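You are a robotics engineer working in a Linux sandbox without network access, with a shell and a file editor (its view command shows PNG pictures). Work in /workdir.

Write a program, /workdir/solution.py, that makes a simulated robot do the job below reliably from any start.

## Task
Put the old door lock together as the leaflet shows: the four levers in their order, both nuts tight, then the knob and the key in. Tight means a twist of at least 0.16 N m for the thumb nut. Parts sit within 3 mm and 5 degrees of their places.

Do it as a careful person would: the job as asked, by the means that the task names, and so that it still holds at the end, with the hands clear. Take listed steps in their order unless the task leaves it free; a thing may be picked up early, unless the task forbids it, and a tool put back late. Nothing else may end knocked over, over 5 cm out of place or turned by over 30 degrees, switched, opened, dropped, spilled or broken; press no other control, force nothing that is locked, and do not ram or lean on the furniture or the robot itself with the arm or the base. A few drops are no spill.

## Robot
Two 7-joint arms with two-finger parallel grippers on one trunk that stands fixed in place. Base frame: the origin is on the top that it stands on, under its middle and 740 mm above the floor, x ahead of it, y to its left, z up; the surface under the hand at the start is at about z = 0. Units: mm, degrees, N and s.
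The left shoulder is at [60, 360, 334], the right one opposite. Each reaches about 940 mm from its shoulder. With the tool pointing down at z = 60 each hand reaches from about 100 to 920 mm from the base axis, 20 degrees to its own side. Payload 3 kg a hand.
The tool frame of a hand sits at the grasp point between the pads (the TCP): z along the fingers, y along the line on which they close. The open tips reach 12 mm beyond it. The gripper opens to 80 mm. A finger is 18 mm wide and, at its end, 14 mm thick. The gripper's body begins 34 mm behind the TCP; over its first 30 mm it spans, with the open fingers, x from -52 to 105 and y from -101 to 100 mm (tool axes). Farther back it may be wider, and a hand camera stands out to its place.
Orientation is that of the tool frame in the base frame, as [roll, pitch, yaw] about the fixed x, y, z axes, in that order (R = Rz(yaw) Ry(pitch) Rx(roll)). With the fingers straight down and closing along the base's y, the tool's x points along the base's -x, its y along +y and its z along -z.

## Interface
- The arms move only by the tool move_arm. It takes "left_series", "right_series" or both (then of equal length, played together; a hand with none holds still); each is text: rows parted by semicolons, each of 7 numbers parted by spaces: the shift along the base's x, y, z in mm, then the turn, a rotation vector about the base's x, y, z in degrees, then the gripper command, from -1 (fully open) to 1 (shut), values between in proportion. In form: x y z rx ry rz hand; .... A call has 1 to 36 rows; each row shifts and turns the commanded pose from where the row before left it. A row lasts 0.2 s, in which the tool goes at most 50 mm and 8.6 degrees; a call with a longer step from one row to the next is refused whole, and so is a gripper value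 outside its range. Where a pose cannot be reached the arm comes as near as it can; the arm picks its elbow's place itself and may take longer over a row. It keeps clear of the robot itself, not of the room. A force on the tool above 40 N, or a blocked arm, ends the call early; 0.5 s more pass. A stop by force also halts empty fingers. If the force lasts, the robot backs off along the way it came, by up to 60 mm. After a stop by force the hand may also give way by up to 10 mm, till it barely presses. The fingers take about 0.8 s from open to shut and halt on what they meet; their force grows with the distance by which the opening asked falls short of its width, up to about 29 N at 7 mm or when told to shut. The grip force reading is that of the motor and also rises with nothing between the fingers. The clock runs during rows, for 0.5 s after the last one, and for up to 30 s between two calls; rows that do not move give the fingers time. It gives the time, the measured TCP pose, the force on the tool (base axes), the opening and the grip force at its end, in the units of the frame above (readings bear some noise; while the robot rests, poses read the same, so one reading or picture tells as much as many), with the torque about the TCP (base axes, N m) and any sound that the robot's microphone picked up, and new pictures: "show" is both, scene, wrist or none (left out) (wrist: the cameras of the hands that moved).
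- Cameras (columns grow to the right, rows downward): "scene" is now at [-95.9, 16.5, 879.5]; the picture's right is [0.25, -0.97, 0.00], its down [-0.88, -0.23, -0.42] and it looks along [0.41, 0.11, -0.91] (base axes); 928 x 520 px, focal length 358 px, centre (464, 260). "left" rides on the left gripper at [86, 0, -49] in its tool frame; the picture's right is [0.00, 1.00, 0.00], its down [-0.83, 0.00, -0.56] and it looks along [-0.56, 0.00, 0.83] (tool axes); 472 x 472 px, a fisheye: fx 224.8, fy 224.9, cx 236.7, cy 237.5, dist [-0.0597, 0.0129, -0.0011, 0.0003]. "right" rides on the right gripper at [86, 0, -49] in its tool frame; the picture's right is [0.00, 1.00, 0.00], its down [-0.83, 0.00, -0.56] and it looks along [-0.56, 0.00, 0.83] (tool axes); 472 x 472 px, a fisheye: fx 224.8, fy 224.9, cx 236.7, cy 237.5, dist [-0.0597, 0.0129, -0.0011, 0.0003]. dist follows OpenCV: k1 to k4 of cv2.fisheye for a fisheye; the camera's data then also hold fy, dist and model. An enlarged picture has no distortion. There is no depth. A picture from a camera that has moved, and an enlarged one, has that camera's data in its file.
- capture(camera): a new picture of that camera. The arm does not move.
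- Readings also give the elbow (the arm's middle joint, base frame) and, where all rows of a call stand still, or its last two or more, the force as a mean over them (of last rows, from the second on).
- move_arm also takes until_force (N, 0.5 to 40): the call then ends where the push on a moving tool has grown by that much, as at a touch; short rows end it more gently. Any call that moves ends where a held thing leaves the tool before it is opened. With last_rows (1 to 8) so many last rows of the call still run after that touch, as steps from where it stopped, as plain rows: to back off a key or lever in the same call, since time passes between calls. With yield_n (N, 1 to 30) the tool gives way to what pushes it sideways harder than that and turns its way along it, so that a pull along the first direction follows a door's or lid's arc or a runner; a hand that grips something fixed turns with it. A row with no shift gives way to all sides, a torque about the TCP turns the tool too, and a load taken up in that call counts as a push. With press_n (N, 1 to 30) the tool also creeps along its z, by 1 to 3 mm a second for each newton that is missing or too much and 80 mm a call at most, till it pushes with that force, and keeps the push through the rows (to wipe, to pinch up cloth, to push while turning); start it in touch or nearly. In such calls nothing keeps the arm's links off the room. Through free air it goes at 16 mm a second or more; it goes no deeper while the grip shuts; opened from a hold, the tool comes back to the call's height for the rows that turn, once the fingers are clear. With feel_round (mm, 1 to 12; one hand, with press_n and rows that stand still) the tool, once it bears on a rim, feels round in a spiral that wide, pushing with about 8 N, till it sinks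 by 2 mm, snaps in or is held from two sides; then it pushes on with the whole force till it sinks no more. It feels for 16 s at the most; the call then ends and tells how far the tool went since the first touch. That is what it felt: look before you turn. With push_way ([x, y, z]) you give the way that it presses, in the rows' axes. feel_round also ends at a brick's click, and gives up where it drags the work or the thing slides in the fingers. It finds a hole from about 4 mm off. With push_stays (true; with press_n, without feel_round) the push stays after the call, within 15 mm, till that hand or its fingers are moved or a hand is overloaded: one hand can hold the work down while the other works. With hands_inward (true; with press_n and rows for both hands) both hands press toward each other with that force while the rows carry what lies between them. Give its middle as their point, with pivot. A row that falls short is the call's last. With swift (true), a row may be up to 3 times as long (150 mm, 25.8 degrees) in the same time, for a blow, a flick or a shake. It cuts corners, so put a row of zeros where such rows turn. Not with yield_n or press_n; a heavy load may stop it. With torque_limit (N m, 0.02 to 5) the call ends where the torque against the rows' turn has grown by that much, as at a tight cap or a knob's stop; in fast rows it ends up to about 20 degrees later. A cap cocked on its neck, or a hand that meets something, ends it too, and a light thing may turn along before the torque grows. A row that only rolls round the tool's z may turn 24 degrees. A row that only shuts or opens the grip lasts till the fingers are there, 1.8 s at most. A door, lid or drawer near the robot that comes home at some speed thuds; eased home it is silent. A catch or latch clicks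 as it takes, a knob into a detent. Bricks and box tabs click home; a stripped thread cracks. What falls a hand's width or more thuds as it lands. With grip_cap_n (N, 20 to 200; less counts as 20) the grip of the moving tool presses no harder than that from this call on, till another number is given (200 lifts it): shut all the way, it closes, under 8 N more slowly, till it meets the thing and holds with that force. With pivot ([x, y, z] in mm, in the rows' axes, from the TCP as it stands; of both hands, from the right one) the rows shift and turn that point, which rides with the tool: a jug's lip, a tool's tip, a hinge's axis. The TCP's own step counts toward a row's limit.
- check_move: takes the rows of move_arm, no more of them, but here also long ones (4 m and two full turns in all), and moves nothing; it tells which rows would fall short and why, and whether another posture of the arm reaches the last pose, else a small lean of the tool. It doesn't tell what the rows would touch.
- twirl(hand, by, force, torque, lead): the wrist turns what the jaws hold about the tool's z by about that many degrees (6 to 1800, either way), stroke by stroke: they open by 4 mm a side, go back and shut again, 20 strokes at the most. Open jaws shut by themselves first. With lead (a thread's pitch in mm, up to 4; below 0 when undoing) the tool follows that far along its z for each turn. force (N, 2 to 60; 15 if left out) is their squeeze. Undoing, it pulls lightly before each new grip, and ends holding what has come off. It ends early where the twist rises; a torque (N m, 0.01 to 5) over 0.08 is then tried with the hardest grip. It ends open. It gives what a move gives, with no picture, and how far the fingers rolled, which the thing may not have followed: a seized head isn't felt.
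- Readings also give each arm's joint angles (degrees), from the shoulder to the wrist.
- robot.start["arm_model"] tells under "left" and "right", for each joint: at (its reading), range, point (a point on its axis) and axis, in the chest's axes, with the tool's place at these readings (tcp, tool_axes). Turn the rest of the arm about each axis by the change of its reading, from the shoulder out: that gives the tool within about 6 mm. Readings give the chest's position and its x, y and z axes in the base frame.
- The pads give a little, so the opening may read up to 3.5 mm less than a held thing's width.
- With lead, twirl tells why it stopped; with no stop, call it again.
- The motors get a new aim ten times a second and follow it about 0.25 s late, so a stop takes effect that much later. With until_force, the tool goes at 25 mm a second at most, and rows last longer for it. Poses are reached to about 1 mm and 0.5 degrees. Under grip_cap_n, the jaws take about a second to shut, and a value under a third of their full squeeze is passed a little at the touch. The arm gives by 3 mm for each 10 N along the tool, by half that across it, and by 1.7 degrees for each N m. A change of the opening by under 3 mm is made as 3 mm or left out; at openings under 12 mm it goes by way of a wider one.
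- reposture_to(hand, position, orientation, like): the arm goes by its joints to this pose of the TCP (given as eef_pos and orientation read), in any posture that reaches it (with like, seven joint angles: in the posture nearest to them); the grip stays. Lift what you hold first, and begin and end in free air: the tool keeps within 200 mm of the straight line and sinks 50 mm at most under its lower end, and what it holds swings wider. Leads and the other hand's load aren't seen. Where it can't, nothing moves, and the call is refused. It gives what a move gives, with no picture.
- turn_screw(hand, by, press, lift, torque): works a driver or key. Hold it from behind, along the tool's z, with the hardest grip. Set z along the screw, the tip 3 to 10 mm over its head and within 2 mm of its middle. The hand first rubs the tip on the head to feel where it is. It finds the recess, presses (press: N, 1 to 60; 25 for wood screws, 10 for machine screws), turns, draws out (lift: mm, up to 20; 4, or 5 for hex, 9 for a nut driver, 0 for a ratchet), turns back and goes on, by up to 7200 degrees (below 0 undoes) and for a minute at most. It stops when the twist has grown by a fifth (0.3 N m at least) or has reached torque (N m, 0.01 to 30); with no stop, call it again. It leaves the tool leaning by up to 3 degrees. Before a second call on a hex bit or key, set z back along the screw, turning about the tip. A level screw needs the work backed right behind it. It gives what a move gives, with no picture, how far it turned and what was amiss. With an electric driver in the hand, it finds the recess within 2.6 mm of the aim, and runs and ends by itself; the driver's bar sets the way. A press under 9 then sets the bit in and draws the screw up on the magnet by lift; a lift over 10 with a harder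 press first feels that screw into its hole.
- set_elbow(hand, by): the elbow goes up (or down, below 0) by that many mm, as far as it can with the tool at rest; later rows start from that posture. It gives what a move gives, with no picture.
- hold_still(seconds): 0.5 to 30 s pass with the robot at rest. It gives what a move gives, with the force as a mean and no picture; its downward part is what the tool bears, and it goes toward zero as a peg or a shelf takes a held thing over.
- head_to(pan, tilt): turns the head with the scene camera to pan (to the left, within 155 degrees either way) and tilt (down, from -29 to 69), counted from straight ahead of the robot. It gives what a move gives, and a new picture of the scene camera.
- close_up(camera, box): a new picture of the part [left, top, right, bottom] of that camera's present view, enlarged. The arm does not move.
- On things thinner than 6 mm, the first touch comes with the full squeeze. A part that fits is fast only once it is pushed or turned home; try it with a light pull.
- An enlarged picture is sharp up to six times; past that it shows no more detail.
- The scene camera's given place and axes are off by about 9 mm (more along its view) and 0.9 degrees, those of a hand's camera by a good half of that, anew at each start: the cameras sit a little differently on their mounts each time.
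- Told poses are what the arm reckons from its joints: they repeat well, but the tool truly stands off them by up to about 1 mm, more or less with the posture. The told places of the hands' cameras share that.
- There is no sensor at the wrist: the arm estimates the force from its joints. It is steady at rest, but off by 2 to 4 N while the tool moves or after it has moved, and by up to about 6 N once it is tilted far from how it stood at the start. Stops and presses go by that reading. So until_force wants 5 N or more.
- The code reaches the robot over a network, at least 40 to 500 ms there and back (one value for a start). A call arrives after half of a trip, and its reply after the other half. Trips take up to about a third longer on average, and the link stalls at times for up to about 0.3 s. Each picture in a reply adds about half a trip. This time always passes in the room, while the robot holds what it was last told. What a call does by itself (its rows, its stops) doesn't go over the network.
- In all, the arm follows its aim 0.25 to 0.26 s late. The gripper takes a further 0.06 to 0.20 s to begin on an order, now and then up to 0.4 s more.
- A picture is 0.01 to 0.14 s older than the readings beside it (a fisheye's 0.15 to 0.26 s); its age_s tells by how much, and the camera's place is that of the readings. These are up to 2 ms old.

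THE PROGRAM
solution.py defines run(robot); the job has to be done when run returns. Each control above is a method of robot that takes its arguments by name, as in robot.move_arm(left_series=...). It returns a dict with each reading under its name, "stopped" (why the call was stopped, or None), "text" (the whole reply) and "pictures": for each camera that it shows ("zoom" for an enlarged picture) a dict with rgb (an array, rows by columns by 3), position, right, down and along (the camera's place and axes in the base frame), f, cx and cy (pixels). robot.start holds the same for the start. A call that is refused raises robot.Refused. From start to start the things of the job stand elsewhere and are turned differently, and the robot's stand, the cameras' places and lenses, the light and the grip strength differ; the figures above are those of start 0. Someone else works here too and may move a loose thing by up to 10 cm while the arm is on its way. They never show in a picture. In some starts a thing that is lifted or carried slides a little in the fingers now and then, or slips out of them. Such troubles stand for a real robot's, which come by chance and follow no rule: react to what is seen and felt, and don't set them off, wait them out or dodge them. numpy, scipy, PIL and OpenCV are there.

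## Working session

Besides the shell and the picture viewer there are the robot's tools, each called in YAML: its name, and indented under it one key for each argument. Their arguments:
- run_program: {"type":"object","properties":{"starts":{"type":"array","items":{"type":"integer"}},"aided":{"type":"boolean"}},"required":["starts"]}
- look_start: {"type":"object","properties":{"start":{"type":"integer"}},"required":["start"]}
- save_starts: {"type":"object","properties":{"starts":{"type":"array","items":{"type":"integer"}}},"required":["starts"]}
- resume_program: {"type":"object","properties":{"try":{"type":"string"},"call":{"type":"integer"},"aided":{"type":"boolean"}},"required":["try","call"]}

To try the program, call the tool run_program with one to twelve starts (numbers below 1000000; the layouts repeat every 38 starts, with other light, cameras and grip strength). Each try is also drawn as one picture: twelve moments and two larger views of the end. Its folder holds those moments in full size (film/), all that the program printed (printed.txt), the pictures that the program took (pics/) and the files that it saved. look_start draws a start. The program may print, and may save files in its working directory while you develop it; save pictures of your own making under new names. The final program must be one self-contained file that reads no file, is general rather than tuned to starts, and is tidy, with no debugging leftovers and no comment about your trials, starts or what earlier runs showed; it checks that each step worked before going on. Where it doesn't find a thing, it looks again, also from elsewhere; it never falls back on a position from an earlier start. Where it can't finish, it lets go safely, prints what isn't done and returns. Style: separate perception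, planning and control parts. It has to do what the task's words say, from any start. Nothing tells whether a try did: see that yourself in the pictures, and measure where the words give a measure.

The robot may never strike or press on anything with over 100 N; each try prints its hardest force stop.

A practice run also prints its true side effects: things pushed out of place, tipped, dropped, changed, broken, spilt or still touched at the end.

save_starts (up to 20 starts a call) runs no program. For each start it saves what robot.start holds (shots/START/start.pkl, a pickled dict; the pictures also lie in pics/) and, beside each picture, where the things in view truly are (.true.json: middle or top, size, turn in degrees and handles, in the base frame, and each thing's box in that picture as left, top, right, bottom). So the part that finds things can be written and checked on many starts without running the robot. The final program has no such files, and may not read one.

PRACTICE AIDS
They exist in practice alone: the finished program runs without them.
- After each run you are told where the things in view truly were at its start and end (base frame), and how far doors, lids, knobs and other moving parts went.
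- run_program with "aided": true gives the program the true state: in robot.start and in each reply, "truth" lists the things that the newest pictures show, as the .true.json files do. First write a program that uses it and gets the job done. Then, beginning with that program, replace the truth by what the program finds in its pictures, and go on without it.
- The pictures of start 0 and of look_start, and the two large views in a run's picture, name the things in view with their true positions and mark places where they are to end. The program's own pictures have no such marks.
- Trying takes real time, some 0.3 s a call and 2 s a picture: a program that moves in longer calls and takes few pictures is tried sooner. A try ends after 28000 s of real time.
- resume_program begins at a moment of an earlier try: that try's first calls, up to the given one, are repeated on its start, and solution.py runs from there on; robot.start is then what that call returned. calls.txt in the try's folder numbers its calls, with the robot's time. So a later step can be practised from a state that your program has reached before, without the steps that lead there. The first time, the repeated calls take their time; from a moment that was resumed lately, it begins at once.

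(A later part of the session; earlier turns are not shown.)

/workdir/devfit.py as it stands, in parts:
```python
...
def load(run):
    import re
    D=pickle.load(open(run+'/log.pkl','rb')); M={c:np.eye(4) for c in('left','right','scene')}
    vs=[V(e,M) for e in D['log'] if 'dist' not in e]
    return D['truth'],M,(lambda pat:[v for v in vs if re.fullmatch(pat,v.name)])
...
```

```bash
cd /workdir; cat src/e_plan.py src/f_ctl.py
```

```text
# ---------------------------------------------------------------------------------------------
# Planning
# ---------------------------------------------------------------------------------------------

class Arm:
    """An arm's joints: where they bring the tool, and which angles bring it to a pose."""
    BALL_RADII = np.array([85, 75, 75, 75, 72, 72, 60, 62, 80, 58])

    def __init__(self, model, chest):
        self.zero = np.array(model['at'], float)
        self.low, self.high = (np.array(model['range'], float) + [3, -3]).T
        self.points = carry(chest, np.array(model['point'], float))
        self.axes = unit(np.array(model['axis'], float)) @ chest[:3, :3].T
        self.tool = shift(*model['tcp'])
        self.tool[:3, :3] = Rotation.from_matrix(np.transpose(model['tool_axes'])).as_matrix()
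        self.tool = chest @ self.tool
        self.shoulder = self.points[1]

    def chain(self, postures):
        """For each posture: the tool's pose, a point on each joint's axis, and the axes."""
        angles = np.radians(np.atleast_2d(postures) - self.zero)[..., None, None]
        turn, offset = np.eye(3), np.zeros((len(angles), 3))
        points, axes = [], []
        for joint, (point, axis) in enumerate(zip(self.points, self.axes)):
            points.append(turn @ point + offset)
            axes.append(turn @ axis + 0 * offset)
            cross = np.cross(np.eye(3), axis)
            turn = turn @ (np.eye(3) + np.sin(angles[:, joint]) * cross
                           + (1 - np.cos(angles[:, joint])) * (cross @ cross))
            offset = points[-1] - turn @ point
        moved = np.tile(np.eye(4), (len(angles), 1, 1))
        moved[:, :3, :3], moved[:, :3, 3] = turn, offset
        return moved @ self.tool, np.stack(points, 1), np.stack(axes, 1)

    def balls(self, postures):
        """The middles of balls that cover the arm from the elbow to the gripper."""
        tools, points, axes = self.chain(postures)
        elbow, wrist = points[:, 3], points[:, 4]
        forearm = [elbow + share * (wrist - elbow) for share in (0, 0.25, 0.5, 0.75)]
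        sides = [wrist + 45 * axes[:, 5], wrist - 45 * axes[:, 5]]
        return np.stack(forearm + sides + [carry(tools, -back * Z) for back in (255, 207, 150, 105)], 1)

    def solve(self, goals, postures, rounds=30):
        """Postures near the given ones that reach the goals, and which of them do."""
        postures = np.clip(np.broadcast_to(postures, (len(goals), 7)), self.low, self.high)
        misses, active = np.full(len(goals), np.inf), np.arange(len(goals))
        for _ in range(rounds):
            if not len(active):
                break
            tools, points, axes = self.chain(postures[active])
            turns = Rotation.from_matrix(goals[active, :3, :3] @ tools[:, :3, :3].transpose(0, 2, 1)).as_rotvec()
            errors = np.hstack([(goals[active, :3, 3] - tools[:, :3, 3]) / 300, turns])
            misses[active] = 300 * norm(errors)
            rates = np.concatenate([np.cross(axes, tools[:, None, :3, 3] - points) / 300, axes], 2)
            wanted = (rates @ errors[..., None])[..., 0]
            free = np.where(wanted > 0, postures[active] < self.high, postures[active] > self.low)
            rates *= np.where(free, 1, 0.1)[..., None]
            weights = np.linalg.solve(rates.transpose(0, 2, 1) @ rates + 1e-3 * np.eye(6), errors[..., None])
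            steps = np.degrees(rates @ weights)[..., 0]
            steps *= 25 / np.maximum(np.abs(steps).max(1, keepdims=True), 25)
            postures[active] = np.clip(postures[active] + steps, self.low, self.high)
            active = active[misses[active] > 0.1]
        return postures, misses < 0.5

    def first_guess(self, goals, swivel):
        """Rough elbow-up postures for the goals, with the elbow swung aside by an angle."""
        wrists = carry(goals, -207 * Z) - self.shoulder
        far = np.clip((norm(wrists[:, :2]) - 300) / 450, 0, 1)[:, None]
        postures = (1 - far) * [0, -12, 0, 160, 0, 25, 0] + far * [0, 55, 0, 70, 0, 55, 0]
        postures[:, 0] = np.sign(self.axes[0, 2]) * np.degrees(np.arctan2(wrists[:, 1], wrists[:, 0])) - swivel
        postures[:, 2] = swivel
        tools, _, axes = self.chain(postures)
        relative = inverse(tools) @ goals
        twist = np.degrees(np.arctan2(relative[:, 1, 0] - relative[:, 0, 1], relative[:, 0, 0] + relative[:, 1, 1]))
        middle = (self.low[6] + self.high[6]) / 2
        postures[:, 6] = (twist * np.sign(np.sum(axes[:, 6] * tools[:, :3, 2], 1)) - middle + 180) % 360 - 180 + middle
        return postures

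    def strain(self, postures):
        """How awkward postures are: near the joints' ends, twisted, or with the wrist straight."""
        leeway = np.minimum(postures - self.low, self.high - postures)
        return (soft_step(leeway, [12, 12, 12, 6, 12, 12, 15], 0).sum(1) * 1.5 + soft_step(postures[:, 5], 16, 4) * 1.5
                + soft_step(postures[:, 3], 55, 20) * 2 + (np.abs(postures[:, 2]) + np.abs(postures[:, 4])) / 100)


class Room:
    """What one arm has to keep clear of: the table, some things and the other arm."""

    def __init__(self, things, other_arm):
        self.points = np.concatenate([carry(thing.pose, thing.shape.cloud) for thing in things])
        self.tree = cKDTree(self.points)
        self.other_arm = other_arm

    def margin(self, points, radii=0.0):
        """How far points, or balls, stay off everything; the least along the last axis."""
        middles, sizes = self.other_arm
        free = np.minimum(self.tree.query(points, distance_upper_bound=np.max(radii) + 40)[0], points[..., 2])
        for middle, size in zip(middles, sizes):
            free = np.minimum(free, norm(points - middle) - size)
        return (free - radii).min(-1)

    def gripper_margin(self, tools, openings):
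        margins = np.zeros(len(tools))
        for some in np.array_split(np.arange(len(tools)), len(tools) // 24 + 1) if len(tools) else ():
            middle = tools[some, :3, 3].mean(0)
            distances = norm(self.points - middle) - norm(tools[some, :3, 3] - middle).max()
            lowest = carry(tools[some], lattice((-52, 107), (-101, 101), (-34,)))[..., 2].min()
            near = (distances < 55 + openings[some].max() / 2) | ((distances < 190) & (self.points[:, 2] > lowest - 10))
            margins[some] = gripper_clearance(tools[some], openings[some], self.points[near])
        return margins


# A hand holding a thing: the tool's pose in the thing's frame, the thing's pose, and the hold before.
Hold = namedtuple('Hold', 'hand grip width cost pose posture before', defaults=(None, None, None))
# Where a held thing goes next: to its 'seat', to the 'table' or into the other 'hand' (which takes it by `then`).
Plan = namedtuple('Plan', 'where hold then', defaults=(None,))

STANDOFF = 65.0
TABLE_SPARE, SEAT_SPARE = 4.0, 1.8


def other_hand(hand):
    return HANDS[1 - HANDS.index(hand)]


def cheapest(holds, count):
    return sorted(holds, key=lambda hold: hold.cost)[:count]


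class Planner:
    def __init__(self, body, scene):
        self.body, self.scene, self.arms = body, scene, body.arms

    def room(self, hand, without=None, other_posture=None):
        other = other_hand(hand)
        posture = self.body.posture(other) if other_posture is None else other_posture
        gripper = carry(self.arms[other].chain(posture)[0][0], [(0, -60, -70), (0, 60, -70), (70, 0, -65), (0, 0, -15)])
        balls = (np.concatenate([self.arms[other].balls(posture)[0], gripper]), [*Arm.BALL_RADII, 50, 50, 42, 30])
        return Room(self.scene.others(without), balls)

    def stances(self, hand, tools, room, shifts=()):
        """For each tool pose a posture that is clear of the room and can shift the tool so; and its cost."""
        arm = self.arms[hand]
        postures, costs = np.zeros((len(tools), 7)), np.full(len(tools), np.inf)
        within = norm(carry(tools, -207 * Z) - arm.shoulder) < 810
        for swivel in (0, 40, -40, 80, -80):
            open_ = np.flatnonzero(within & (costs > 2.5))
            if not len(open_):
                break
            found, reached = arm.solve(tools[open_], arm.first_guess(tools[open_], swivel))
            open_, found = open_[reached], found[reached]
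            cost = self._stance_costs(arm, found, room)
            for by in shifts:
                goals = tools[open_]
                goals[:, :3, 3] += np.broadcast_to(by, (len(tools), 3))[open_]
                shifted, reached = arm.solve(goals, found)
                reached &= np.abs(shifted - found).max(1, initial=0) < 35
                cost = np.where(reached, np.maximum(cost, self._stance_costs(arm, shifted, room)), np.inf)
            better = cost < costs[open_]
            postures[open_[better]], costs[open_[better]] = found[better], cost[better]
        return postures, costs

    @staticmethod
    def _stance_costs(arm, postures, room):
        if not len(postures):
            return np.zeros(0)
        margins = room.margin(arm.balls(postures), Arm.BALL_RADII)
        return np.where(margins > 0, arm.strain(postures) + 2 * soft_step(margins, 30, 0), np.inf)

    def holds(self, thing, poses, offers, spare, keep=400, least=0.4, slant=62):
        """For each pose of a thing, the offered holds that are possible there, the cheapest first."""
        results = [[] for _ in poses]
        for hand in HANDS:
            mine = [offer for offer in offers if offer.hand == hand]
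            if not mine or not len(poses):
                continue
            room = self.room(hand, thing)
            tools = poses[:, None] @ np.array([offer.grip for offer in mine])
            openings = np.array([offer.width + 2 * spare for offer in mine])
            slants = 180 - lean(tools)
            costs = np.array([offer.cost for offer in mine]) + slants / 15
            costs[(slants > slant) | (gripper_height(tools, openings) < least - 0.1)] = np.inf
            costs[np.argsort(np.argsort(costs, 1), 1) >= keep] = np.inf
            where, which = np.nonzero(np.isfinite(costs))
            margins = room.gripper_margin(tools[where, which], openings[which])
            where, which, margins = where[margins > least], which[margins > least], margins[margins > least]
            tools = tools[where, which]
            postures, strains = self.stances(hand, tools, room, (STANDOFF * Z, -STANDOFF * tools[:, :3, 2]))
            costs = costs[where, which] + strains + soft_step(margins, 4, 0) + self._blindness(hand, tools, room)
            for k in np.flatnonzero(np.isfinite(costs)):
                offer = mine[which[k]]
                results[where[k]].append(Hold(hand, offer.grip, offer.width, costs[k], poses[where[k]],
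                                              postures[k], offer))
        return [cheapest(holds, keep) for holds in results]

    def _blindness(self, hand, tools, room):
        """A cost for tool poses from which something blocks the camera's sight of what is below the fingers."""
        eye = self.body.cameras[hand].mount[:3, 3]
        sight = carry(tools, eye + np.linspace(0.2, 0.7, 10)[:, None] * (45 * Z - eye))
        return 2.0 * ((room.tree.query(sight, distance_upper_bound=6)[0] < 6) & (sight[..., 2] > 52)).any(-1)

    @staticmethod
    def offers(thing):
        return [Hold(hand, *grip) for hand in HANDS for grip in thing.kind.grips]

    def takes(self, thing):
        """The holds by which a lying thing can be taken, and the room that they leave beside it."""
        for spare in (TABLE_SPARE, SEAT_SPARE):
            holds = self.holds(thing, thing.pose[None], self.offers(thing), spare)[0]
            if holds:
                return holds, spare
        return [], 0

    def table_poses(self, thing, rests, count=5):
        """Poses on a few free places of the table."""
        taken = np.concatenate([carry(other.pose, other.shape.cloud) for other in self.scene.others(thing)])
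        places = lattice(np.arange(150, 600, 20), np.arange(-560, 561, 20))
        free = cKDTree(taken[taken[:, 2] < 150, :2]).query(places)[0] - thing.shape.radius
        costs = norm((places - [400, 0]) * [1, 0.7]) / 100 + 4 * soft_step(free, 70, 10) + np.where(free < 10, np.inf, 0)
        poses = []
        for _ in range(count):
            best = costs.argmin()
            if np.isfinite(costs[best]):
                poses += [shift(*places[best]) @ yaw(angle) @ shift(*-carry(rest, thing.shape.middle)[:2]) @ rest
                          for rest in rests for angle in range(0, 360, 30)]
            costs[norm(places - places[best]) < 110] = np.inf
        return np.array(poses)

    def plan(self, thing, takes, seats=None, slant=50, least=0.4):
        """Where to bring a thing that is taken by one of the holds: to one of its seats if that can be
        done at once, otherwise to where it can be gripped anew. With no seats it is only laid aside."""
        kind, fitting = thing.kind, []
        if seats is not None:
            direct = sum(self.holds(thing, seats, takes, SEAT_SPARE, 60, least, slant), [])
            if direct:
                return Plan('seat', cheapest(direct, 1)[0])
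            fitting = sum(self.holds(thing, seats, self.offers(thing), SEAT_SPARE, 60, slant=slant), [])
        upright = self.table_poses(thing, kind.rests[:1])
        downs = self.holds(thing, upright, takes, TABLE_SPARE, 5, least)
        ups = self.holds(thing, upright, fitting, TABLE_SPARE, 5) if fitting else downs
        both = [(down[0].cost + up[0].cost, down[0]) for down, up in zip(downs, ups) if down and up]
        if both:
            return Plan('table', min(both, key=lambda pair: pair[0])[1])
        if fitting:
            onward = [hold._replace(cost=hold.cost + 4) for holds in self.holds(
                thing, upright[::2], self.offers(thing), TABLE_SPARE, 6) for hold in holds]
            plan = self.handover(thing, takes, fitting + onward)
            if plan:
                return plan
        anyhow = sum(self.holds(thing, self.table_poses(thing, kind.rests, 3), takes, TABLE_SPARE, 3, least), [])
        if not anyhow:
            raise Trouble(f'there is no way to bring the {thing.name} anywhere')
        return Plan('table', cheapest(anyhow, 1)[0])

    def handover(self, thing, takes, wanted):
        """A pose in the air at which the other hand can take the thing over by a wanted hold."""
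        wanted = {(hold.hand, hold.grip.tobytes()): hold for hold in cheapest(wanted, len(wanted))[::-1]}.values()
        pairs = sorted(((give, take) for give in cheapest(takes, 60) for take in wanted if give.hand != take.hand),
                       key=lambda pair: pair[0].cost + pair[1].cost)
        apart = (pair for pair in pairs if self._grippers_apart(*pair))
        turns = Rotation.random(150, random_state=0).as_matrix()
        poses = np.tile(shift(340, 0, 300), (len(turns), 1, 1))
        poses[:, :3, :3] = turns
        poses = poses @ shift(*-thing.shape.middle)
        for give, take in itertools.islice(apart, 8):
            giving, costs = self.stances(give.hand, poses @ give.grip, self.room(give.hand, thing),
                                         [-STANDOFF * (poses @ give.grip)[:, :3, 2]])
            taking, more = self.stances(take.hand, poses @ take.grip, self.room(take.hand, thing),
                                        [-STANDOFF * (poses @ take.grip)[:, :3, 2]])
            for k in np.argsort(costs + more)[:10]:
                balls = self.arms[give.hand].balls(giving[k])[0], self.arms[take.hand].balls(taking[k])[0]
                gaps = norm(balls[0][:, None] - balls[1]) - Arm.BALL_RADII[:, None] - Arm.BALL_RADII
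                if np.isfinite(costs[k] + more[k]) and gaps.min() > 15:
                    return Plan('hand', Hold(give.hand, give.grip, give.width, costs[k], poses[k], giving[k], give),
                                take._replace(pose=poses[k], posture=taking[k]))
        return None

    @staticmethod
    def _grippers_apart(first, second):
        for one, two in ((first, second), (second, first)):
            points = np.concatenate([gripper_shape(round(two.width + 4 * TABLE_SPARE)).points, CAMERA_HOUSING.points])
            if gripper_clearance(one.grip, one.width + 4 * TABLE_SPARE, carry(two.grip, points)) < 12:
                return False
        return True

    def viewpoint(self, target, distance, earlier=(), hands=HANDS, slant=20, turned=False):
        """A hand, tool pose and posture whose camera sees a point from another side than the earlier views."""
        best = None
        for hand in hands:
            mount, room = self.body.cameras[hand].mount, self.room(hand)
            tools = np.array([yaw(turn) @ pitch(180 + tilt) for turn in range(0, 360, 30)
                              for tilt in (34, 17, 0, -15) for _ in range(3)])
            aims = np.array([roll(up)[:3, 2] for up in (0, 17, 34)] * (len(tools) // 3))
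            sights = np.einsum('nij,nj->ni', (tools @ mount)[:, :3, :3], aims)
            tools[:, :3, 3] = target - distance * sights - tools[:, :3, :3] @ mount[:3, 3]
            rays = target - np.linspace(70, distance - 20, 14)[:, None] * sights[:, None]
            usable = (room.margin(rays) > 12) & (room.margin(carry(tools, self._hand_points(FULL_OPENING))) > 25)
            tools, sights, aims = tools[usable], sights[usable], aims[usable]
            postures, costs = self.stances(hand, tools, room)
            costs += np.abs(np.degrees(np.arccos(np.clip(-sights[:, 2], -1, 1))) - slant) / 15 + 3 * (1 - aims[:, 2])
            costs += norm((postures - self.body.posture(hand)) * [1, 1, 1, 1, 1, 1, 0.5]) / 80
            for view in earlier:
                costs += 6 * soft_step(norm(sights - unit(target - view.eye)), 0.6, 0)
                if turned and view.camera is self.body.cameras[hand]:
                    costs += 8 * soft_step(turn_between(tools, view.tool), 90, 0)
            if len(costs) and np.isfinite(costs.min()) and (best is None or costs.min() < best[0]):
                best = costs.min(), hand, tools[costs.argmin()], postures[costs.argmin()]
        if best is None:
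            raise Trouble('no camera can be brought to look there')
        return best[1:]

    @staticmethod
    def _hand_points(opening):
        return np.concatenate([thinned(gripper_shape(round(opening)).points, 130), thinned(CAMERA_HOUSING.points, 24)])

    def route(self, hand, goal, load=None, held=None):
        """Postures that lead clear of everything to the goal posture; load: points of a held thing, tool frame."""
        arm, room, start = self.arms[hand], self.room(hand, held), self.body.posture(hand)
        points = self._hand_points(self.body.opening(hand))
        points = points if load is None else np.concatenate([points, load])

        def leeway(postures):
            swept = carry(arm.chain(postures)[0], points)
            return np.column_stack([room.margin(swept), room.margin(arm.balls(postures), Arm.BALL_RADII),
                                    swept[..., 2].min(1)])

        def between(first, second, stride):
            return np.linspace(first, second, int(np.abs(second - first).max() / stride) + 2)[1:]

        needed = np.minimum([25, 15, 70], leeway([start, goal]).min(0) - [2, 2, 6])
        stops = [start, goal, *self._stops(arm, start, goal)]
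        queue, done = [(0.0, [0])], set()
        while queue:
            length, path = heapq.heappop(queue)
            if path[-1] in done or (len(path) > 1 and np.any(
                    leeway(between(stops[path[-2]], stops[path[-1]], 2)) < needed)):
                continue
            if path[-1] == 1:
                return [posture for a, b in zip(path, path[1:]) for posture in between(stops[a], stops[b], 110)]
            done.add(path[-1])
            for k in set(range(len(stops))) - done:
                heapq.heappush(queue, (length + 30 + norm(stops[k] - stops[path[-1]]), path + [k]))
        raise Trouble(f'the {hand} arm has no clear way')

    @staticmethod
    def _stops(arm, start, goal):
        """Postures for a detour: above both ends, and drawn in and up at several bearings."""
        stops = []
        for end in (start, goal):
            tool = arm.chain(end)[0][0]
            raised_, reached = arm.solve(np.array([shift(x, 0, z) @ tool for x, z in (
                (0, 50), (0, 120), (0, 220), (-90, 60), (90, 90))]), end)
            stops += list(raised_[reached])
        for share, wrist in itertools.product((0, 0.5, 1), (start[6], goal[6])):
            bearing = (1 - share) * (start[0] + start[2]) + share * (goal[0] + goal[2])
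            stops += [np.array([bearing, lean_, 0, bend, 0, 180 + lean_ - bend, wrist])
                      for lean_, bend in ((-15, 130), (-8, 150))]
        return stops


# ---------------------------------------------------------------------------------------------
# Control
# ---------------------------------------------------------------------------------------------

class Body:
    """The robot: its readings, moves, grippers and hand cameras."""
    TOUCH = 6.0

    def __init__(self, robot):
        self.robot, self.state = robot, robot.start
        chest = shift(*self.state['chest position'])
        chest[:3, :3] = Rotation.from_matrix(np.transpose(self.state['chest axes'])).as_matrix()
        self.arms = {hand: Arm(self.state['arm_model'][hand], chest) for hand in HANDS}
        self.cameras = {hand: Camera(self.state['pictures'][hand], self.tool(hand)) for hand in HANDS}
        self.commands = dict.fromkeys(HANDS, -1.0)

    def tool(self, hand):
        pose = shift(*self.state[f'{hand}_eef_pos'])
        pose[:3, :3] = Rotation.from_euler('xyz', self.state[f'{hand}_orientation'], degrees=True).as_matrix()
        return pose

    def posture(self, hand):
        return np.array(self.state[f'{hand}_joint angles'], float)

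    def opening(self, hand):
        return float(self.state[f'{hand}_finger_gap'])

    def call(self, control, **arguments):
        """Calls one of the robot's controls and keeps its readings."""
        try:
            reply = getattr(self.robot, control)(**arguments)
        except self.robot.Refused as refusal:
            raise Trouble(f'{control} was refused: {refusal}') from None
        self.state = {**self.state, **reply}
        return reply

    def rows(self, hand, steps, **options):
        """Plays rows of shift and turn; tells why they were stopped, if they were."""
        text = ';'.join(' '.join(f'{value:.3f}' for value in (*step, self.commands[hand])) for step in steps)
        return self.call('move_arm', **{f'{hand}_series': text}, **options)['stopped']

    def glide(self, hand, goal, pace=30.0, **options):
        """Moves the tool straight to a pose, by `pace` mm a row; tells why it was stopped, if it was."""
        step = step_between(self.tool(hand), goal)
        count = int(np.clip(np.ceil(max(norm(step[:3]) / pace, norm(step[3:]) / 6)), 1, 36))
        return self.rows(hand, [step / count] * count, **options)

    def feel_to(self, hand, goal, force=TOUCH):
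        """Moves slowly to a pose; tells whether something was touched on the way."""
        return bool(self.glide(hand, goal, 4.5, until_force=force))

    def settle(self, hand, goal, point, tolerance):
        """Corrects the tool till a point that rides with it is within the tolerance of where it should be."""
        for _ in range(6):
            tool = self.tool(hand)
            miss = carry(goal, point) - carry(tool, point)
            if norm(miss * [1, 1, 0.4]) < tolerance and turn_between(tool, goal) < 0.7:
                break
            if turn_between(tool, goal) >= 0.7:
                self.glide(hand, goal, 3)
            else:
                self.glide(hand, shift(*miss) @ tool, 3)

    def swing(self, hand, tool, posture):
        angles = Rotation.from_matrix(tool[:3, :3]).as_euler('xyz', degrees=True)
        reply = self.call('reposture_to', hand=hand, position=tool[:3, 3].tolist(), orientation=angles.tolist(),
                          like=posture.tolist())
        if reply['stopped']:
            raise Trouble(f'the {hand} arm was stopped: {reply["stopped"]}')

    def set_opening(self, hand, opening):
        command = float(np.clip(1 - 2 * opening / FULL_OPENING, -1, 1))
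        if command != self.commands[hand]:
            self.commands[hand] = command
            self.rows(hand, [np.zeros(6)])

    def look(self, hand, points, margin):
        """An enlarged picture of some points."""
        camera, tool = self.cameras[hand], self.tool(hand)
        reply = self.call('close_up', camera=hand, box=camera.box(tool, np.atleast_2d(points), margin))
        return View(reply['pictures']['zoom'], camera, tool, self.opening(hand))
```

```bash
cd /workdir; cat dv.py mont.py show.py tab.py xlib.py exp.py c1.py; ls runs shots/0 shots/0/pics start0/pics; python3 -c "
import json;print(json.dumps(json.load(open('shots/0/pics/000_scene.true.json')),indent=0)[:3000])"
```

```text
# development helpers over the real sources
import os,pickle,re,time,sys
import numpy as np
from PIL import Image,ImageDraw
from mont import mont
np.set_printoptions(suppress=True,linewidth=200,precision=2)
def source(*names): return '\n'.join(open('/workdir/src/'+n).read() for n in names)
def overlay(v,items,scale=1,text=''):
    im=Image.fromarray(v.rgb); im=im.resize((int(im.width*scale),int(im.height*scale)),Image.BICUBIC); d=ImageDraw.Draw(im)
    for k,(sh,T) in enumerate(items):
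        idx,_=sh.edges_seen((np.linalg.inv(T)@np.r_[v.eye,1])[:3]); u,_=v.project(sh.points[idx]@T[:3,:3].T+T[:3,3])
        for x,y in (u+.5)*scale-.5: d.rectangle([round(x),round(y),round(x)+(scale>1.4),round(y)+(scale>1.9)],fill=[(255,0,0),(0,255,0),(0,200,255),(255,0,255)][k%4])
    d.text((3,3),text or getattr(v,'name',''),fill=(0,0,255),font_size=14); return im
import sys
from PIL import Image
def mont(files,out,cols=2,scale=1.0,crop=None):
    ims=[Image.open(f).convert('RGB') if isinstance(f,str) else f for f in files]
    if crop: ims=[i.crop(crop) for i in ims]
    ims=[i.resize((int(i.width*scale),int(i.height*scale)),Image.LANCZOS) for i in ims]
    w=max(i.width for i in ims);h=max(i.height for i in ims)
    rows=(len(ims)+cols-1)//cols
    M=Image.new('RGB',(w*cols,h*rows))
    for k,i in enumerate(ims): M.paste(i,((k%cols)*w,(k//cols)*h))
    M.save(out)
if __name__=='__main__':
    mont(sys.argv[4:],sys.argv[1],int(sys.argv[2]),float(sys.argv[3]))
import sys,pickle,re
from PIL import Image,ImageDraw
from mont import mont
L=pickle.load(open(sys.argv[1]+'/log.pkl','rb'))['log']
ims=[]
for e in L:
    if re.fullmatch(sys.argv[2],e['name']):
        im=Image.fromarray(e['rgb']); ImageDraw.Draw(im).text((3,3),e['name'],fill=(255,0,0),font_size=14); ims.append(im)
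mont(ims,'/tmp/a.png',int(sys.argv[3]),float(sys.argv[4]))
import json,pickle,collections
names=collections.OrderedDict()
S={}
for s in range(38):
    T={}
    try:
      for c in ['scene','right','left']:
        for t in json.load(open(f'shots/{s}/pics/000_{c}.true.json'))['things']:
            T[(t['name'],tuple(t['centre']))]=t
    except FileNotFoundError: continue
    S[s]=T
    for (n,c),t in T.items(): names.setdefault(n,[]).append((s,t))
for n,l in names.items():
    print('==',n,len(l), set(tuple(t['size']) for s,t in l), set(tuple(t['foot_top_z']) for s,t in l), set(t['tilt'] for s,t in l))
    print(' '.join(f"{s}:({t['centre'][0]:.0f},{t['centre'][1]:.0f},{t['yaw']:.0f})" for s,t in l))
import numpy as np, pickle, json
from scipy.spatial.transform import Rotation as Rot
DOWN=np.diag([-1.,1,-1])
def rz(a): return Rot.from_euler('z',a,degrees=True).as_matrix()
def ry(a): return Rot.from_euler('y',a,degrees=True).as_matrix()
def rx(a): return Rot.from_euler('x',a,degrees=True).as_matrix()
CAM=np.array([86.,0,-49])
class X:
    def __init__(s,robot):
        s.robot=robot; s.r=robot.start; s.g={'left':-1,'right':-1}; s.log=[]; s.truth={}
        s.up(s.r)
    def up(s,r):
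        if 'left_eef_pos' in r: s.r=r
        for t in r.get('truth',[]) or []:
            if t['name']=='thumb nut':
                s.truth.setdefault('nuts',{})[tuple(t['centre'])]=t
            else: s.truth[t['name']]=t
        return r
    def pose(s,h):
        return np.array(s.r[h+'_eef_pos']),Rot.from_euler('xyz',s.r[h+'_orientation'],degrees=True).as_matrix()
    def rows(s,h,p,R,n=None,step=45,g=None):
        p0,R0=s.pose(h); d=np.array(p)-p0; w=np.degrees(Rot.from_matrix(R@R0.T).as_rotvec())
        if n is None: n=int(max(1,np.ceil(np.linalg.norm(d)/step),np.ceil(np.linalg.norm(w)/8)))
        if g is not None: s.g[h]=g
        return n,';'.join(['%.3f %.3f %.3f %.4f %.4f %.4f %.3f'%(*(d/n),*(w/n),s.g[h])]*n)
    def go(s,h,p,R=None,step=45,g=None,**k):
        if R is None: R=s.pose(h)[1]
        n,t=s.rows(h,p,R,step=step,g=g)
        r=s.up(s.robot.move_arm(**{h+'_series':t},**k))
        p1,R1=s.pose(h)
        print('go',h,np.round(p,1),'err',np.round(p1-p,1),np.round(np.degrees(Rot.from_matrix(R1@R.T).as_rotvec()),2),r['stopped'],r[h+'_joint angles'],r[h+'_contact_force'])
        return r
    def zoom(s,cam,pt,half,name):
        pic=s.campose(cam)
        v=np.array(pt)-pic['position']; c=np.array([v@pic['right'],v@pic['down'],v@pic['along']]); d=np.linalg.norm(c)
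        if cam=='scene':
            u=np.array([pic['cx'],pic['cy']])+pic['f']*c[:2]/c[2]; w=pic['f']*half/c[2]
        else:
            th=np.arccos(c[2]/d); k=pic['dist']; td=th*(1+k[0]*th**2+k[1]*th**4+k[2]*th**6+k[3]*th**8)
            u=np.array([pic['cx'],pic['cy']])+pic['f']*td*c[:2]/max(np.linalg.norm(c[:2]),1e-9); w=pic['f']*half/d
        W,H=(928,520) if cam=='scene' else (472,472)
        box=[max(0,u[0]-w),max(0,u[1]-w),min(W,u[0]+w),min(H,u[1]+w)]
        return s.box(cam,[int(round(b)) for b in box],name)
    def box(s,cam,box,name):
        r=s.robot.close_up(camera=cam,box=box)
        s.keep(r['pictures']['zoom'],cam,name,box=box); return r
    def keep(s,pic,cam,name,**k):
        e=dict(pic); e['cam']=cam; e['name']=name; e['read']={a:b for a,b in s.r.items() if a not in('pictures','text','truth')}; e.update(k)
        s.log.append(e)
    def campose(s,cam):
        pic=dict(s.robot.start['pictures'][cam])
        if cam!='scene':
            st=s.robot.start
            p0=np.array(st[cam+'_eef_pos']);R0=Rot.from_euler('xyz',st[cam+'_orientation'],degrees=True).as_matrix()
            p,R=s.pose(cam); D=R@R0.T
            pic['position']=p+D@(pic['position']-p0)
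            for k in('right','down','along'): pic[k]=D@pic[k]
        return pic
    def save(s):
        pickle.dump(dict(log=s.log,truth=s.truth,start={a:b for a,b in s.robot.start.items() if a!='pictures'}),open('log.pkl','wb'))
def run(robot):
    x=X(robot); rng=np.random.default_rng(0)
    rise(x)
    for h in('left','right'): park(x,h)
    for P in ([350,-100,120],[350,150,120]):
        A=P4(DOWN,P); rep(x,'right',A); cmd=np.array(P,float)
        def mv(pts,**k):
            nonlocal cmd
            rows=[]
            for p in pts:
                d=np.round(p-cmd,3); cmd=cmd+d; rows.append('%.3f %.3f %.3f 0 0 0 -1'%tuple(d))
            x.up(robot.move_arm(right_series=';'.join(rows),**k)); p,R=x.pose('right')
            return np.r_[p-cmd,np.degrees(Rot.from_matrix(R@DOWN.T).as_rotvec())]
        def line(a,b,n): return [a+(b-a)*(i+1)/n for i in range(n)]
        for mode in('plain','zeros','slow','dither','ditherz','down','downslow','downforce'):
            E=[]
            for i in range(6):
                g=np.array(P)+rng.uniform(-1.5,1.5,3)
                if mode=='plain': e=mv([g])
                if mode=='zeros': e=mv([g]*6)
                if mode=='slow': e=mv(line(cmd,g,6))
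                if mode=='dither': e=mv([g+a*np.array([np.cos(k*2.1),np.sin(k*2.1),0]) for k,a in enumerate(np.linspace(2,0,9))]+[g])
                if mode=='ditherz': e=mv([g+[0,0,4]]*2+[g]*3)
                if mode=='down': mv([g+[0,0,10]]); e=mv(line(cmd,g,2)+[g]*2)
                if mode=='downslow': mv([g+[0,0,10]]); e=mv(line(cmd,g,8))
                if mode=='downforce': mv([g+[0,0,10]]); e=mv(line(cmd,g,5),until_force=5)
                E.append(e)
            E=np.array(E); print(mode,'mean',np.round(E.mean(0),2),'sd',np.round(E.std(0),2))
from dv import *
t=time.time(); exec(source('a_head.py','b_geo.py','c_parts.py','d_see.py'))
def likeness(rgb,m): return np.ones(rgb.shape[:2])
K={'lock case':case_kind(),'dead bolt':dead_bolt_kind(),'latch bolt':latch_kind(),'brass follower':follower_kind(),'lock cover':cover_kind(),'thumb nut':nut_kind(),'white door knob':knob_kind(),'iron door key':key_kind(),'lock parts board':board_kind(),'knob block':key_block_kind(),'leaflet':leaflet_kind(),'jig':jig_kind()}
for n,g in(('brass',-20),('steel',-18),('copper',-16),('black',-14)): K[n+' lock lever']=lever_kind(n,g)
print(time.time()-t,{n:(len(k.shape.points),len(k.shape.skin),len(getattr(k,'grips',[]))) for n,k in K.items()})
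class Cam: correction=np.eye(4)
rows=[];ims=[]
for s in range(12):
    D=pickle.load(open('runs/008_start%d/log.pkl'%s,'rb')); TR=dict(D['truth']); nuts=TR.pop('nuts',{}); things=list(TR.values())+list(nuts.values())
    things.append({**TR['lock case'],'name':'jig'})
    for e in D['log']:
        if 'dist' in e or e['f']<200 or e['cam']=='scene': continue
        h=e['cam']; tool=shift(*e['read'][h+'_eef_pos']); tool[:3,:3]=Rotation.from_euler('xyz',e['read'][h+'_orientation'],degrees=True).as_matrix()
        v=View(e,Cam,tool,80); v.name='%d %s'%(s,e['name']); items=[]
        lin=np.log(cv2.GaussianBlur(v.rgb.astype(np.float32),(0,0),.7)+4); med=np.median(lin.reshape(-1,3),0)
        for t in things:
            if t['tilt'] or t['name'] not in K: continue
            sh=K[t['name']].shape; T=shift(*t['centre'][:2],t['foot_top_z'][0])@yaw(t['yaw'])
            if t['name']=='latch bolt': T=T@shift(0,4,0)
            if not v.inside(v.project(carry(T,sh.middle))[0]): continue
            P=np.array([shift(x,y)@T for x in range(-12,13,2) for y in range(-12,13,2)])
            T=P[rough_ratings(sh,P,v,1.2)[:,0].argmax()]; T=fit(sh,T,[v],[],[3,3,2,.5,.5,2],2); sp=support(sh,T,v,[]); items.append((sh,T))
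            if sp[0]<.4: print(v.name,t['name'],np.round(sp,2),end='; ')
            if sp[0]<.35: continue
            sk=sh.skin_seen(carry(inverse(T),v.eye)); sk=thinned(sk[v.shows(carry(T,sh.skin[sk]),[])],60); u=np.round(v.project(carry(T,sh.skin[sk]))[0]).astype(int)
            rows+=[(s,t['name'],m,*lin[b,a],*med) for m,(a,b) in zip(sh.skin_materials[sk],u)]
        for a,b in np.random.randint(0,472,(60,2)): rows.append((s,'any','any',*lin[b,a],*med))
        if s in(2,5): ims.append(overlay(v,items))
pickle.dump(rows,open('/tmp/col.pkl','wb')); mont(ims,'/tmp/a.png',4,1)
runs:
002_start1
004_start0
005_start0
006_start16
007_start2
007_start9
008_start0
008_start1
008_start10
008_start11
008_start2
008_start3
008_start4
008_start5
008_start6
008_start7
008_start8
008_start9
009_start19
010_start19
011_start19

shots/0:
pics
start.pkl

shots/0/pics:
000_left.json
000_left.png
000_left.true.json
000_right.json
000_right.png
000_right.true.json
000_scene.json
000_scene.png
000_scene.true.json

start0/pics:
000_left.json
000_left.png
000_right.json
000_right.png
000_scene.json
000_scene.png
{
"time_s": 0.0,
"things": [
{
"name": "dead bolt",
"centre": [
518.0,
392.0,
8.0
],
"size": [
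100.0,
26.0,
16.0
],
"yaw": 159.0,
"tilt": 0,
"foot_top_z": [
0.0,
17.0
],
"box": [
380,
164,
408,
192
]
},
{
"name": "brass lock lever",
"centre": [
336.0,
479.0,
16.0
],
"size": [
58.0,
20.0,
2.0
],
"yaw": 9.0,
"tilt": 0,
"foot_top_z": [
15.0,
18.0
],
"box": [
337,
211,
348,
230
]
},
{
"name": "steel lock lever",
"centre": [
352.0,
380.0,
16.0
],
"size": [
58.0,
20.0,
2.0
],
"yaw": 9.0,
"tilt": 0,
"foot_top_z": [
15.0,
18.0
],
"box": [
373,
213,
383,
232
]
},
{
"name": "copper lock lever",
"centre": [
328.0,
528.0,
16.0
],
"size": [
58.0,
20.0,
2.0
],
"yaw": 9.0,
"tilt": 0,
"foot_top_z": [
15.0,
18.0
],
"box": [
320,
210,
331,
228
]
},
{
"name": "black lock lever",
"centre": [
344.0,
430.0,
16.0
],
"size": [
58.0,
20.0,
2.0
],
"yaw": 9.0,
"tilt": 0,
"foot_top_z": [
15.0,
18.0
],
"box": [
355,
212,
366,
231
]
},
{
"name": "latch bolt",
"centre": [
248.0,
545.0,
6.0
],
"size": [
143.0,
24.0,
12.0
],
"yaw": -116.0,
"tilt": 0,
"foot_top_z": [
0.0,
12.0
],
"box": [
291,
228,
305,
236
]
},
{
"name": "brass follower",
"centre": [
223.0,
393.0,
11.0
],
"size": [
18.0,
44.0,
21.0
],
"yaw": 26.0,
"tilt": 0,
"foot_top_z": [
0.0,
21.0
]
},
{
"name": "lock cover",
"centre": [
192.0,
-171.0,
9.0
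],
"size": [
150.0,
105.0,
18.0
],
"yaw": -48.0,
"tilt": 0,
"foot_top_z": [
0.0,
18.0
],
"box": [
530,
294,
604,
359
]
},
{
"name": "white door knob",
"centre": [
226.0,
-354.0,
33.0
],
"size": [
49.0,
49.0,
65.0
],
"yaw": -177.0,
"tilt": 0,
"foot_top_z": [
0.0,
65.0
],
"box": [
640,
314,
663,
335
]
},
{
"name": "iron door key",
"centre": [
385.0,
-166.0,
43.0
],
"size": [
29.0,
8.0,
77.0
],
"yaw": -89.0,
"tilt": 0,
"foot_top_z": [
5.0,
82.0
],
"box": [
571,
243,
586,
254
]
},
{
"name": "thumb nut",
"centre": [
452.0,
-236.0,
8.0
],
"size": [
25.0,
25.0,
15.0
],
"yaw": 122.0,
"tilt": 0,
"foot_top_z": [
0.0,
15.0
],
"box": [
598,
235,
608,
245
]
},
{
"name": "thumb nut",
"centre": [
540.0,
-185.0,
8.0
],
"size": [
25.0,
25.0,
15.0
],
"yaw": 87.0,
"tilt": 0,
"foot_top_z": [
0.0,
15.0
],
"box": [
583,
205,
593,
214
]
},
{
"name": "leaflet",
"centre": [
585.0,
114.0,
133.0
],
"size": [
420.0,
193.0,
265.0
],
"yaw": -93.0,
"tilt": 0,
"foot_top_z": [
0.0,
265.0
],
"box": [
412,
76,
578,
221
]
},
{
"name": "lock case",
"centre": [
350.0,
100.0,
30.0
],
"size": [
150.0,
105.0,
37.0
],
"yaw": -90.0,
"tilt": 0,
"foot_top_z": [
12.0,
49.0
],
"box": [
443,
219,
507,
268
]
},
{
"name": "knob block",
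"centre": [
384.0,
-117.0,
13.0
],
"size": [
160.0,
60.0,
25.0
],
"yaw": -89.0,
"tilt": 0,
"foot_top_z": [
0.0,
25.0
],
"box": [
525,
234,
589,
269
]
},
{
"name": "lock parts board",
"centre": [
350.0,
405.0,
8.0
],
"size": [
300.0,
120.0,
15.0
],
"yaw": -81.0,
"tilt": 0,
"foot_top_z": [
0.0,
15.0
],
"box": [
313,
202,
426,
247
]
}
]
}
```

View /workdir/start0/pics/000_scene.png

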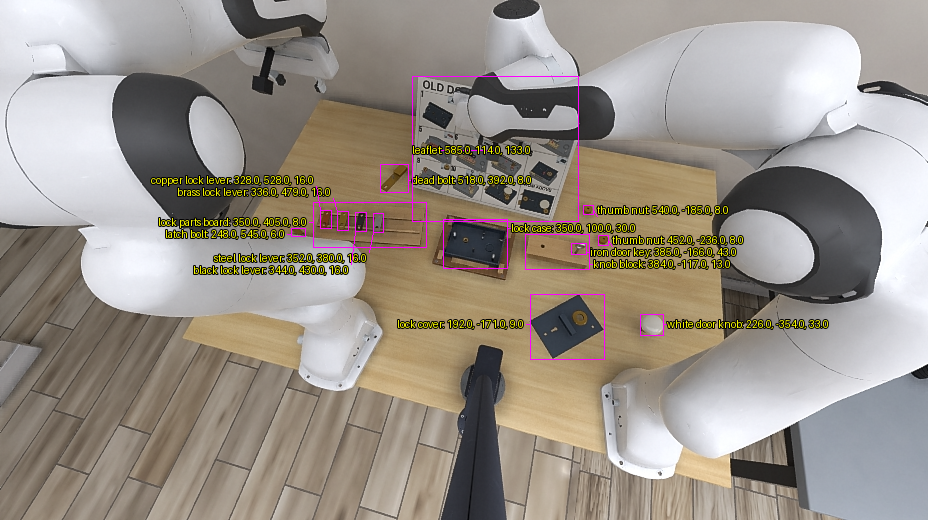

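```bash
cd /workdir; python3 - <<'E'
import pickle,glob
for d in sorted(glob.glob('runs/*')):
    try:
        L=pickle.load(open(d+'/log.pkl','rb'))['log']
        print(d,[ (e['name']) for e in L][:40])
    except Exception as e: print(d,e)
E
cat kin.py exp_measure.py | head -130
```

```text
runs/002_start1 [Errno 2] No such file or directory: 'runs/002_start1/log.pkl'
runs/004_start0 [Errno 2] No such file or directory: 'runs/004_start0/log.pkl'
runs/005_start0 ['full0', 'case0', 'full1', 'case1', 'caseq1_0', 'caseq1_1', 'caseq1_2', 'caseq1_3', 'full2', 'case2', 'full3', 'case3', 'full4', 'case4', 'caseq4_0', 'caseq4_1', 'caseq4_2', 'caseq4_3', 'full5', 'case5']
runs/006_start16 ['latch0', 'latch0_0', 'latch0_1', 'latch1', 'latch1_0', 'latch1_1', 'latch2', 'latch2_0', 'latch2_1', 'latch3', 'latch3_0', 'latch3_1', 'latch4', 'latch4_0', 'latch4_1', 'lever0', 'lever0_0', 'lever0_1', 'lever1', 'lever1_0', 'lever1_1', 'lever2', 'lever2_0', 'lever2_1', 'dead0', 'dead1', 'dead2', 'dead3', 'dead4', 'foll0', 'foll1', 'foll2', 'foll3', 'foll4', 'key0', 'key1', 'key2', 'key3', 'knob0', 'knob1']
runs/007_start2 ['full', 'tile00', 'tile01', 'tile10', 'tile11', 'tile20', 'tile21', 'fullleft', 'sideleft', 'fullright', 'sideright', 'dead', 'latc']
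runs/007_start9 ['full', 'tile00', 'tile01', 'tile10', 'tile11', 'tile20', 'tile21', 'fullleft', 'sideleft', 'fullright', 'sideright', 'dead', 'latc']
runs/008_start0 ['full', 'tl0', 'tl1', 'tl2', 'tl3', 'dead0', 'dead1', 'latc0', 'latc1', 'tr0', 'tr1', 'tr2', 'tr3']
runs/008_start1 ['full', 'tl0', 'tl1', 'tl2', 'tl3', 'dead0', 'dead1', 'latc0', 'latc1', 'tr0', 'tr1', 'tr2', 'tr3']
runs/008_start10 ['full', 'tl0', 'tl1', 'tl2', 'tl3', 'latc0', 'latc1', 'tr0', 'tr1', 'tr2', 'tr3', 'dead0', 'dead1']
runs/008_start11 ['full', 'tl0', 'tl1', 'tl2', 'tl3', 'dead0', 'dead1', 'latc0', 'latc1', 'tr0', 'tr1', 'tr2', 'tr3']
runs/008_start2 ['full', 'tl0', 'tl1', 'tl2', 'tl3', 'dead0', 'dead1', 'latc0', 'latc1', 'tr0', 'tr1', 'tr2', 'tr3']
runs/008_start3 ['full', 'tl0', 'tl1', 'tl2', 'tl3', 'dead0', 'dead1', 'latc0', 'latc1', 'tr0', 'tr1', 'tr2', 'tr3']
runs/008_start4 ['full', 'tl0', 'tl1', 'tl2', 'tl3', 'dead0', 'dead1', 'latc0', 'latc1', 'tr0', 'tr1', 'tr2', 'tr3']
runs/008_start5 ['full', 'tl0', 'tl1', 'tl2', 'tl3', 'dead0', 'dead1', 'latc0', 'latc1', 'tr0', 'tr1', 'tr2', 'tr3']
runs/008_start6 ['full', 'tl0', 'tl1', 'tl2', 'tl3', 'dead0', 'dead1', 'latc0', 'latc1', 'tr0', 'tr1', 'tr2', 'tr3']
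runs/008_start7 ['full', 'tl0', 'tl1', 'tl2', 'tl3', 'latc0', 'latc1', 'tr0', 'tr1', 'tr2', 'tr3', 'dead0', 'dead1']
runs/008_start8 ['full', 'tl0', 'tl1', 'tl2', 'tl3', 'dead0', 'dead1', 'latc0', 'latc1', 'tr0', 'tr1', 'tr2', 'tr3']
runs/008_start9 ['full', 'tl0', 'tl1', 'tl2', 'tl3', 'dead0', 'dead1', 'latc0', 'latc1', 'tr0', 'tr1', 'tr2', 'tr3']
runs/009_start19 ['case_l0', 'case_l0_0', 'case_l0_1', 'case_l0_2', 'case_l0_3', 'case_l1', 'case_l1_0', 'case_l1_1', 'case_l1_2', 'case_l1_3', 'case_l2', 'case_l2_0', 'case_l2_1', 'case_l2_2', 'case_l2_3', 'case_l3', 'case_l3_0', 'case_l3_1', 'case_l3_2', 'case_l3_3', 'case_l4', 'case_l4_0', 'case_l4_1', 'case_l4_2', 'case_l4_3', 'case_l6', 'case_l6_0', 'case_l6_1', 'case_l6_2', 'case_l6_3', 'case_l7', 'case_l7_0', 'case_l7_1', 'case_l7_2', 'case_l7_3', 'dead_l0', 'dead_l1', 'dead_l3', 'dead_l4', 'dead_l5']
runs/010_start19 ['sc', 'foll_l0', 'foll_l1', 'foll_l3', 'foll_l4', 'dead_l1', 'dead_l2', 'latch_l0', 'latch_l0_0', 'latch_l0_1', 'latch_l1', 'latch_l1_0', 'latch_l1_1', 'latch_l3', 'latch_l3_0', 'latch_l3_1', 'knob_r0', 'knob_r1', 'key_r0', 'key_r1', 'key_r2', 'nut_r0', 'panel0', 'panel1', 'panel2', 'panel3', 'panel4', 'panel5', 'panel6']
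runs/011_start19 [Errno 2] No such file or directory: 'runs/011_start19/log.pkl'
class Kin:
    def __init__(self, model, chest):
        self.at = np.array(model['at'], float)
        self.low, self.high = np.array(model['range'], float).T
        self.points = np.array(model['point'], float) + chest
        self.axes = np.array(model['axis'], float)
        self.axes /= np.linalg.norm(self.axes, axis=1, keepdims=True)
        self.tool = np.eye(4)
        self.tool[:3, :3] = Rot.from_matrix(np.array(model['tool_axes']).T).as_matrix()
        self.tool[:3, 3] = np.array(model['tcp']) + chest
    def chain(self, q):
        q = np.atleast_2d(q)
        T = np.tile(np.eye(4), (len(q), 1, 1))
        points, axes = [], []
        for j in range(7):
            points.append(T[:, :3, :3] @ self.points[j] + T[:, :3, 3])
            axes.append(T[:, :3, :3] @ self.axes[j])
            step = np.tile(np.eye(4), (len(q), 1, 1))
            step[:, :3, :3] = Rot.from_rotvec(np.radians(q[:, j] - self.at[j])[:, None] * self.axes[j]).as_matrix()
            step[:, :3, 3] = self.points[j] - step[:, :3, :3] @ self.points[j]
            T = T @ step
        return T @ self.tool, np.stack(points, 1), np.stack(axes, 1)
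    def solve(self, goals, q, rounds=60):
        q=np.array(q,float)
        low=np.maximum(self.low+4,[-150,-90,-120,20,-130,12,-300]); high=np.minimum(self.high-3,[150,90,120,180,130,165,300])
        for k in range(rounds):
            T,P,A=self.chain(q)
            err=np.concatenate([(goals[:,:3,3]-T[:,:3,3])/300,Rot.from_matrix(goals[:,:3,:3]@T[:,:3,:3].transpose(0,2,1)).as_rotvec()],1)
            J=np.concatenate([np.cross(A,T[:,None,:3,3]-P)/300,A],2).transpose(0,2,1)
            inv=J.transpose(0,2,1)@np.linalg.inv(J@J.transpose(0,2,1)+1e-3*np.eye(6))
            pull=np.radians(-q*np.array([0,0,.3,0,.1,0,0]))*(k<rounds-15)
            dq=(inv@(err-(J@pull[...,None])[...,0])[...,None])[...,0]+pull
            dq*=np.minimum(1,.4/np.maximum(np.abs(dq).max(1,keepdims=True),1e-9))
            q=np.clip(q+np.degrees(dq),low,high)
        return q,np.linalg.norm(err,axis=1)*300
def P4(R,p):
    T=np.eye(4);T[:3,:3]=R;T[:3,3]=p;return T
def rep(x,h,T,q=None,quiet=False):
    if not hasattr(x,'K'): x.K={k:Kin(x.robot.start['arm_model'][k],np.array(x.robot.start['chest position'])) for k in('left','right')}
    if q is None:
        s=1 if h=='right' else -1
        b=s*np.degrees(np.arctan2(T[1,3]+s*360,T[0,3]-60))
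        seeds=[[b+d,-10,-d,135,0,60,w] for d in(0,-30,30) for w in(-150,-45,60)]
        Q,e=x.K[h].solve(np.tile(T,(len(seeds),1,1)),seeds)
        k=np.argmin(e*100+np.abs(Q[:,2])*.1+np.abs(Q[:,4])*.05); q=Q[k]
        if e[k]>1: print('no ik',h,np.round(T[:3,3]),e[k]); return False
    t=x.r['time_s']
    try:
        r=x.up(x.robot.reposture_to(hand=h,position=[float(v) for v in T[:3,3]],orientation=[float(v) for v in Rot.from_matrix(T[:3,:3]).as_euler('xyz',degrees=True)],like=[float(v) for v in q]))
    except x.robot.Refused as e:
        print('refused',h,np.round(T[:3,3]),np.round(q),e); return False
    p1,R1=x.pose(h)
    if not quiet or r['stopped']: print('rep',h,'dt %.1f'%(r['time_s']-t),np.round(p1-T[:3,3],1),np.round(np.degrees(Rot.from_matrix(R1@T[:3,:3].T).as_rotvec()),2),np.round(q),r[h+'_joint angles'],r['stopped'])
    return True
def aim(c,yaw,tilt,dist):
    R=rz(yaw)@ry(tilt)@DOWN
    return P4(R,np.array(c)-R@np.array([-.56,0,.83])*dist-R@CAM)
def rise(x):
    rows={}
    for h in('left','right'):
        p,R=x.pose(h); rows[h+'_series']=x.rows(h,[p[0],p[1],400],R,n=4)[1]
    x.up(x.robot.move_arm(**rows))
def park(x,h):
    s=1 if h=='left' else -1
    R=rz(s*15)@ry(18)@DOWN
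    return rep(x,h,P4(R,np.array([300,s*570,450])-R@CAM),quiet=True)
def views(x,h,name,c,half,vs,extra=()):
    s=1 if h=='left' else -1
    b=np.degrees(np.arctan2(c[1]-s*360,c[0]-60))
    for k,(yaw,tilt,dist) in enumerate(vs):
        if rep(x,h,aim(c,b+yaw,tilt,dist),quiet=True):
            x.zoom(h,c,half,'%s_%s%d'%(name,h[0],k))
            for i,(d,hh) in enumerate(extra): x.zoom(h,np.array(c)+d,hh,'%s_%s%d_%d'%(name,h[0],k,i))
def run(robot):
    x=X(robot); T=x.truth
    try:
        rise(x)
        for h in('left','right'): park(x,h)
        x.up(robot.head_to(pan=0,tilt=48))
        r=robot.capture(camera='scene'); x.keep(r['pictures']['scene'],'scene','sc')
        V=[(0,34,200),(0,0,190),(90,-25,200),(-90,-25,200),(170,-20,200),(0,-25,200)]
        views(x,'left','foll',T['brass follower']['centre'],30,V)
        views(x,'left','dead',T['dead bolt']['centre'],58,V[2:])
        views(x,'left','latch',T['latch bolt']['centre'],80,V[:4],[((45*np.cos(np.radians(137))*s,45*np.sin(np.radians(137))*s,0),36) for s in(1,-1)])
        park(x,'left')
        V=[(0,20,230),(0,0,230),(90,-25,230),(-90,-25,230),(0,-25,230)]
        views(x,'right','knob',T['white door knob']['centre'],42,[V[0],V[1],V[3],V[4]])
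        views(x,'right','key',np.array(T['iron door key']['centre'])+[0,0,10],42,V)
        views(x,'right','nut',[275,-253,8],22,[(0,20,200),(0,0,190),(90,-25,200),(-90,-25,200)])
        # leaflet
        L=np.array(T['leaflet']['centre']); a=np.radians(T['leaflet']['yaw']); ex=np.array([np.cos(a),np.sin(a),0]); ey=np.array([-np.sin(a),np.cos(a),0])
        for k,(u,z) in enumerate([(50,125),(150,125),(50,45),(150,45),(-50,45),(-150,45),(-50,200)]):
            c=np.array([L[0],L[1],0])+ex*u+ey*(-96+z*134/265)+[0,0,z]
            if rep(x,'right',aim(c,np.degrees(a)+90,-25,260),quiet=True): x.zoom('right',c,58,'panel%d'%k)
        A=P4(DOWN,[350,-100,150]); rep(x,'right',A)
        def mv(t,**k):
            p0,R0=x.pose('right'); t0=x.r['time_s']; r=x.up(robot.move_arm(right_series=t,**k)); p1,R1=x.pose('right')
            print(t[:40],k,'dt %.1f'%(r['time_s']-t0),np.round(p1-p0,2),np.round(np.degrees(Rot.from_matrix(R1@R0.T).as_rotvec()),2),r['right_contact_force'],r['right_finger_gap'],r['right_joint angles'][2])
        for t in ['0 0 0 0 0 0 -1']*2+['.3 0 0 0 0 0 -1']*4+['0 0 0 0 0 0 -1']+['-.3 0 0 0 0 0 -1']*3+['0 .3 0 0 0 0 -1']*3+['0 0 0 0 0 .3 -1']*2+['0 0 0 0 .3 0 -1']*2+['0 0 -30 0 0 0 -1','0 0 0 0 0 0 -1','0 0 30 0 0 0 -1;0 0 0 0 0 0 -1','0 0 0 0 0 0 -1']: mv(t)
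        mv(';'.join(['0 0 -3 0 0 0 -1']*10),until_force=5); mv('0 0 0 0 0 0 -1'); mv(';'.join(['0 0 3 0 0 0 -1']*10)); mv(';'.join(['0 0 -1.5 0 0 0 -1']*20),until_force=5)
        print(x.r['text'])
        print(robot.check_move(right_series='0 0 -30 0 0 0 -1;-300 -260 0 0 0 0 -1'))
    finally: x.save()
```

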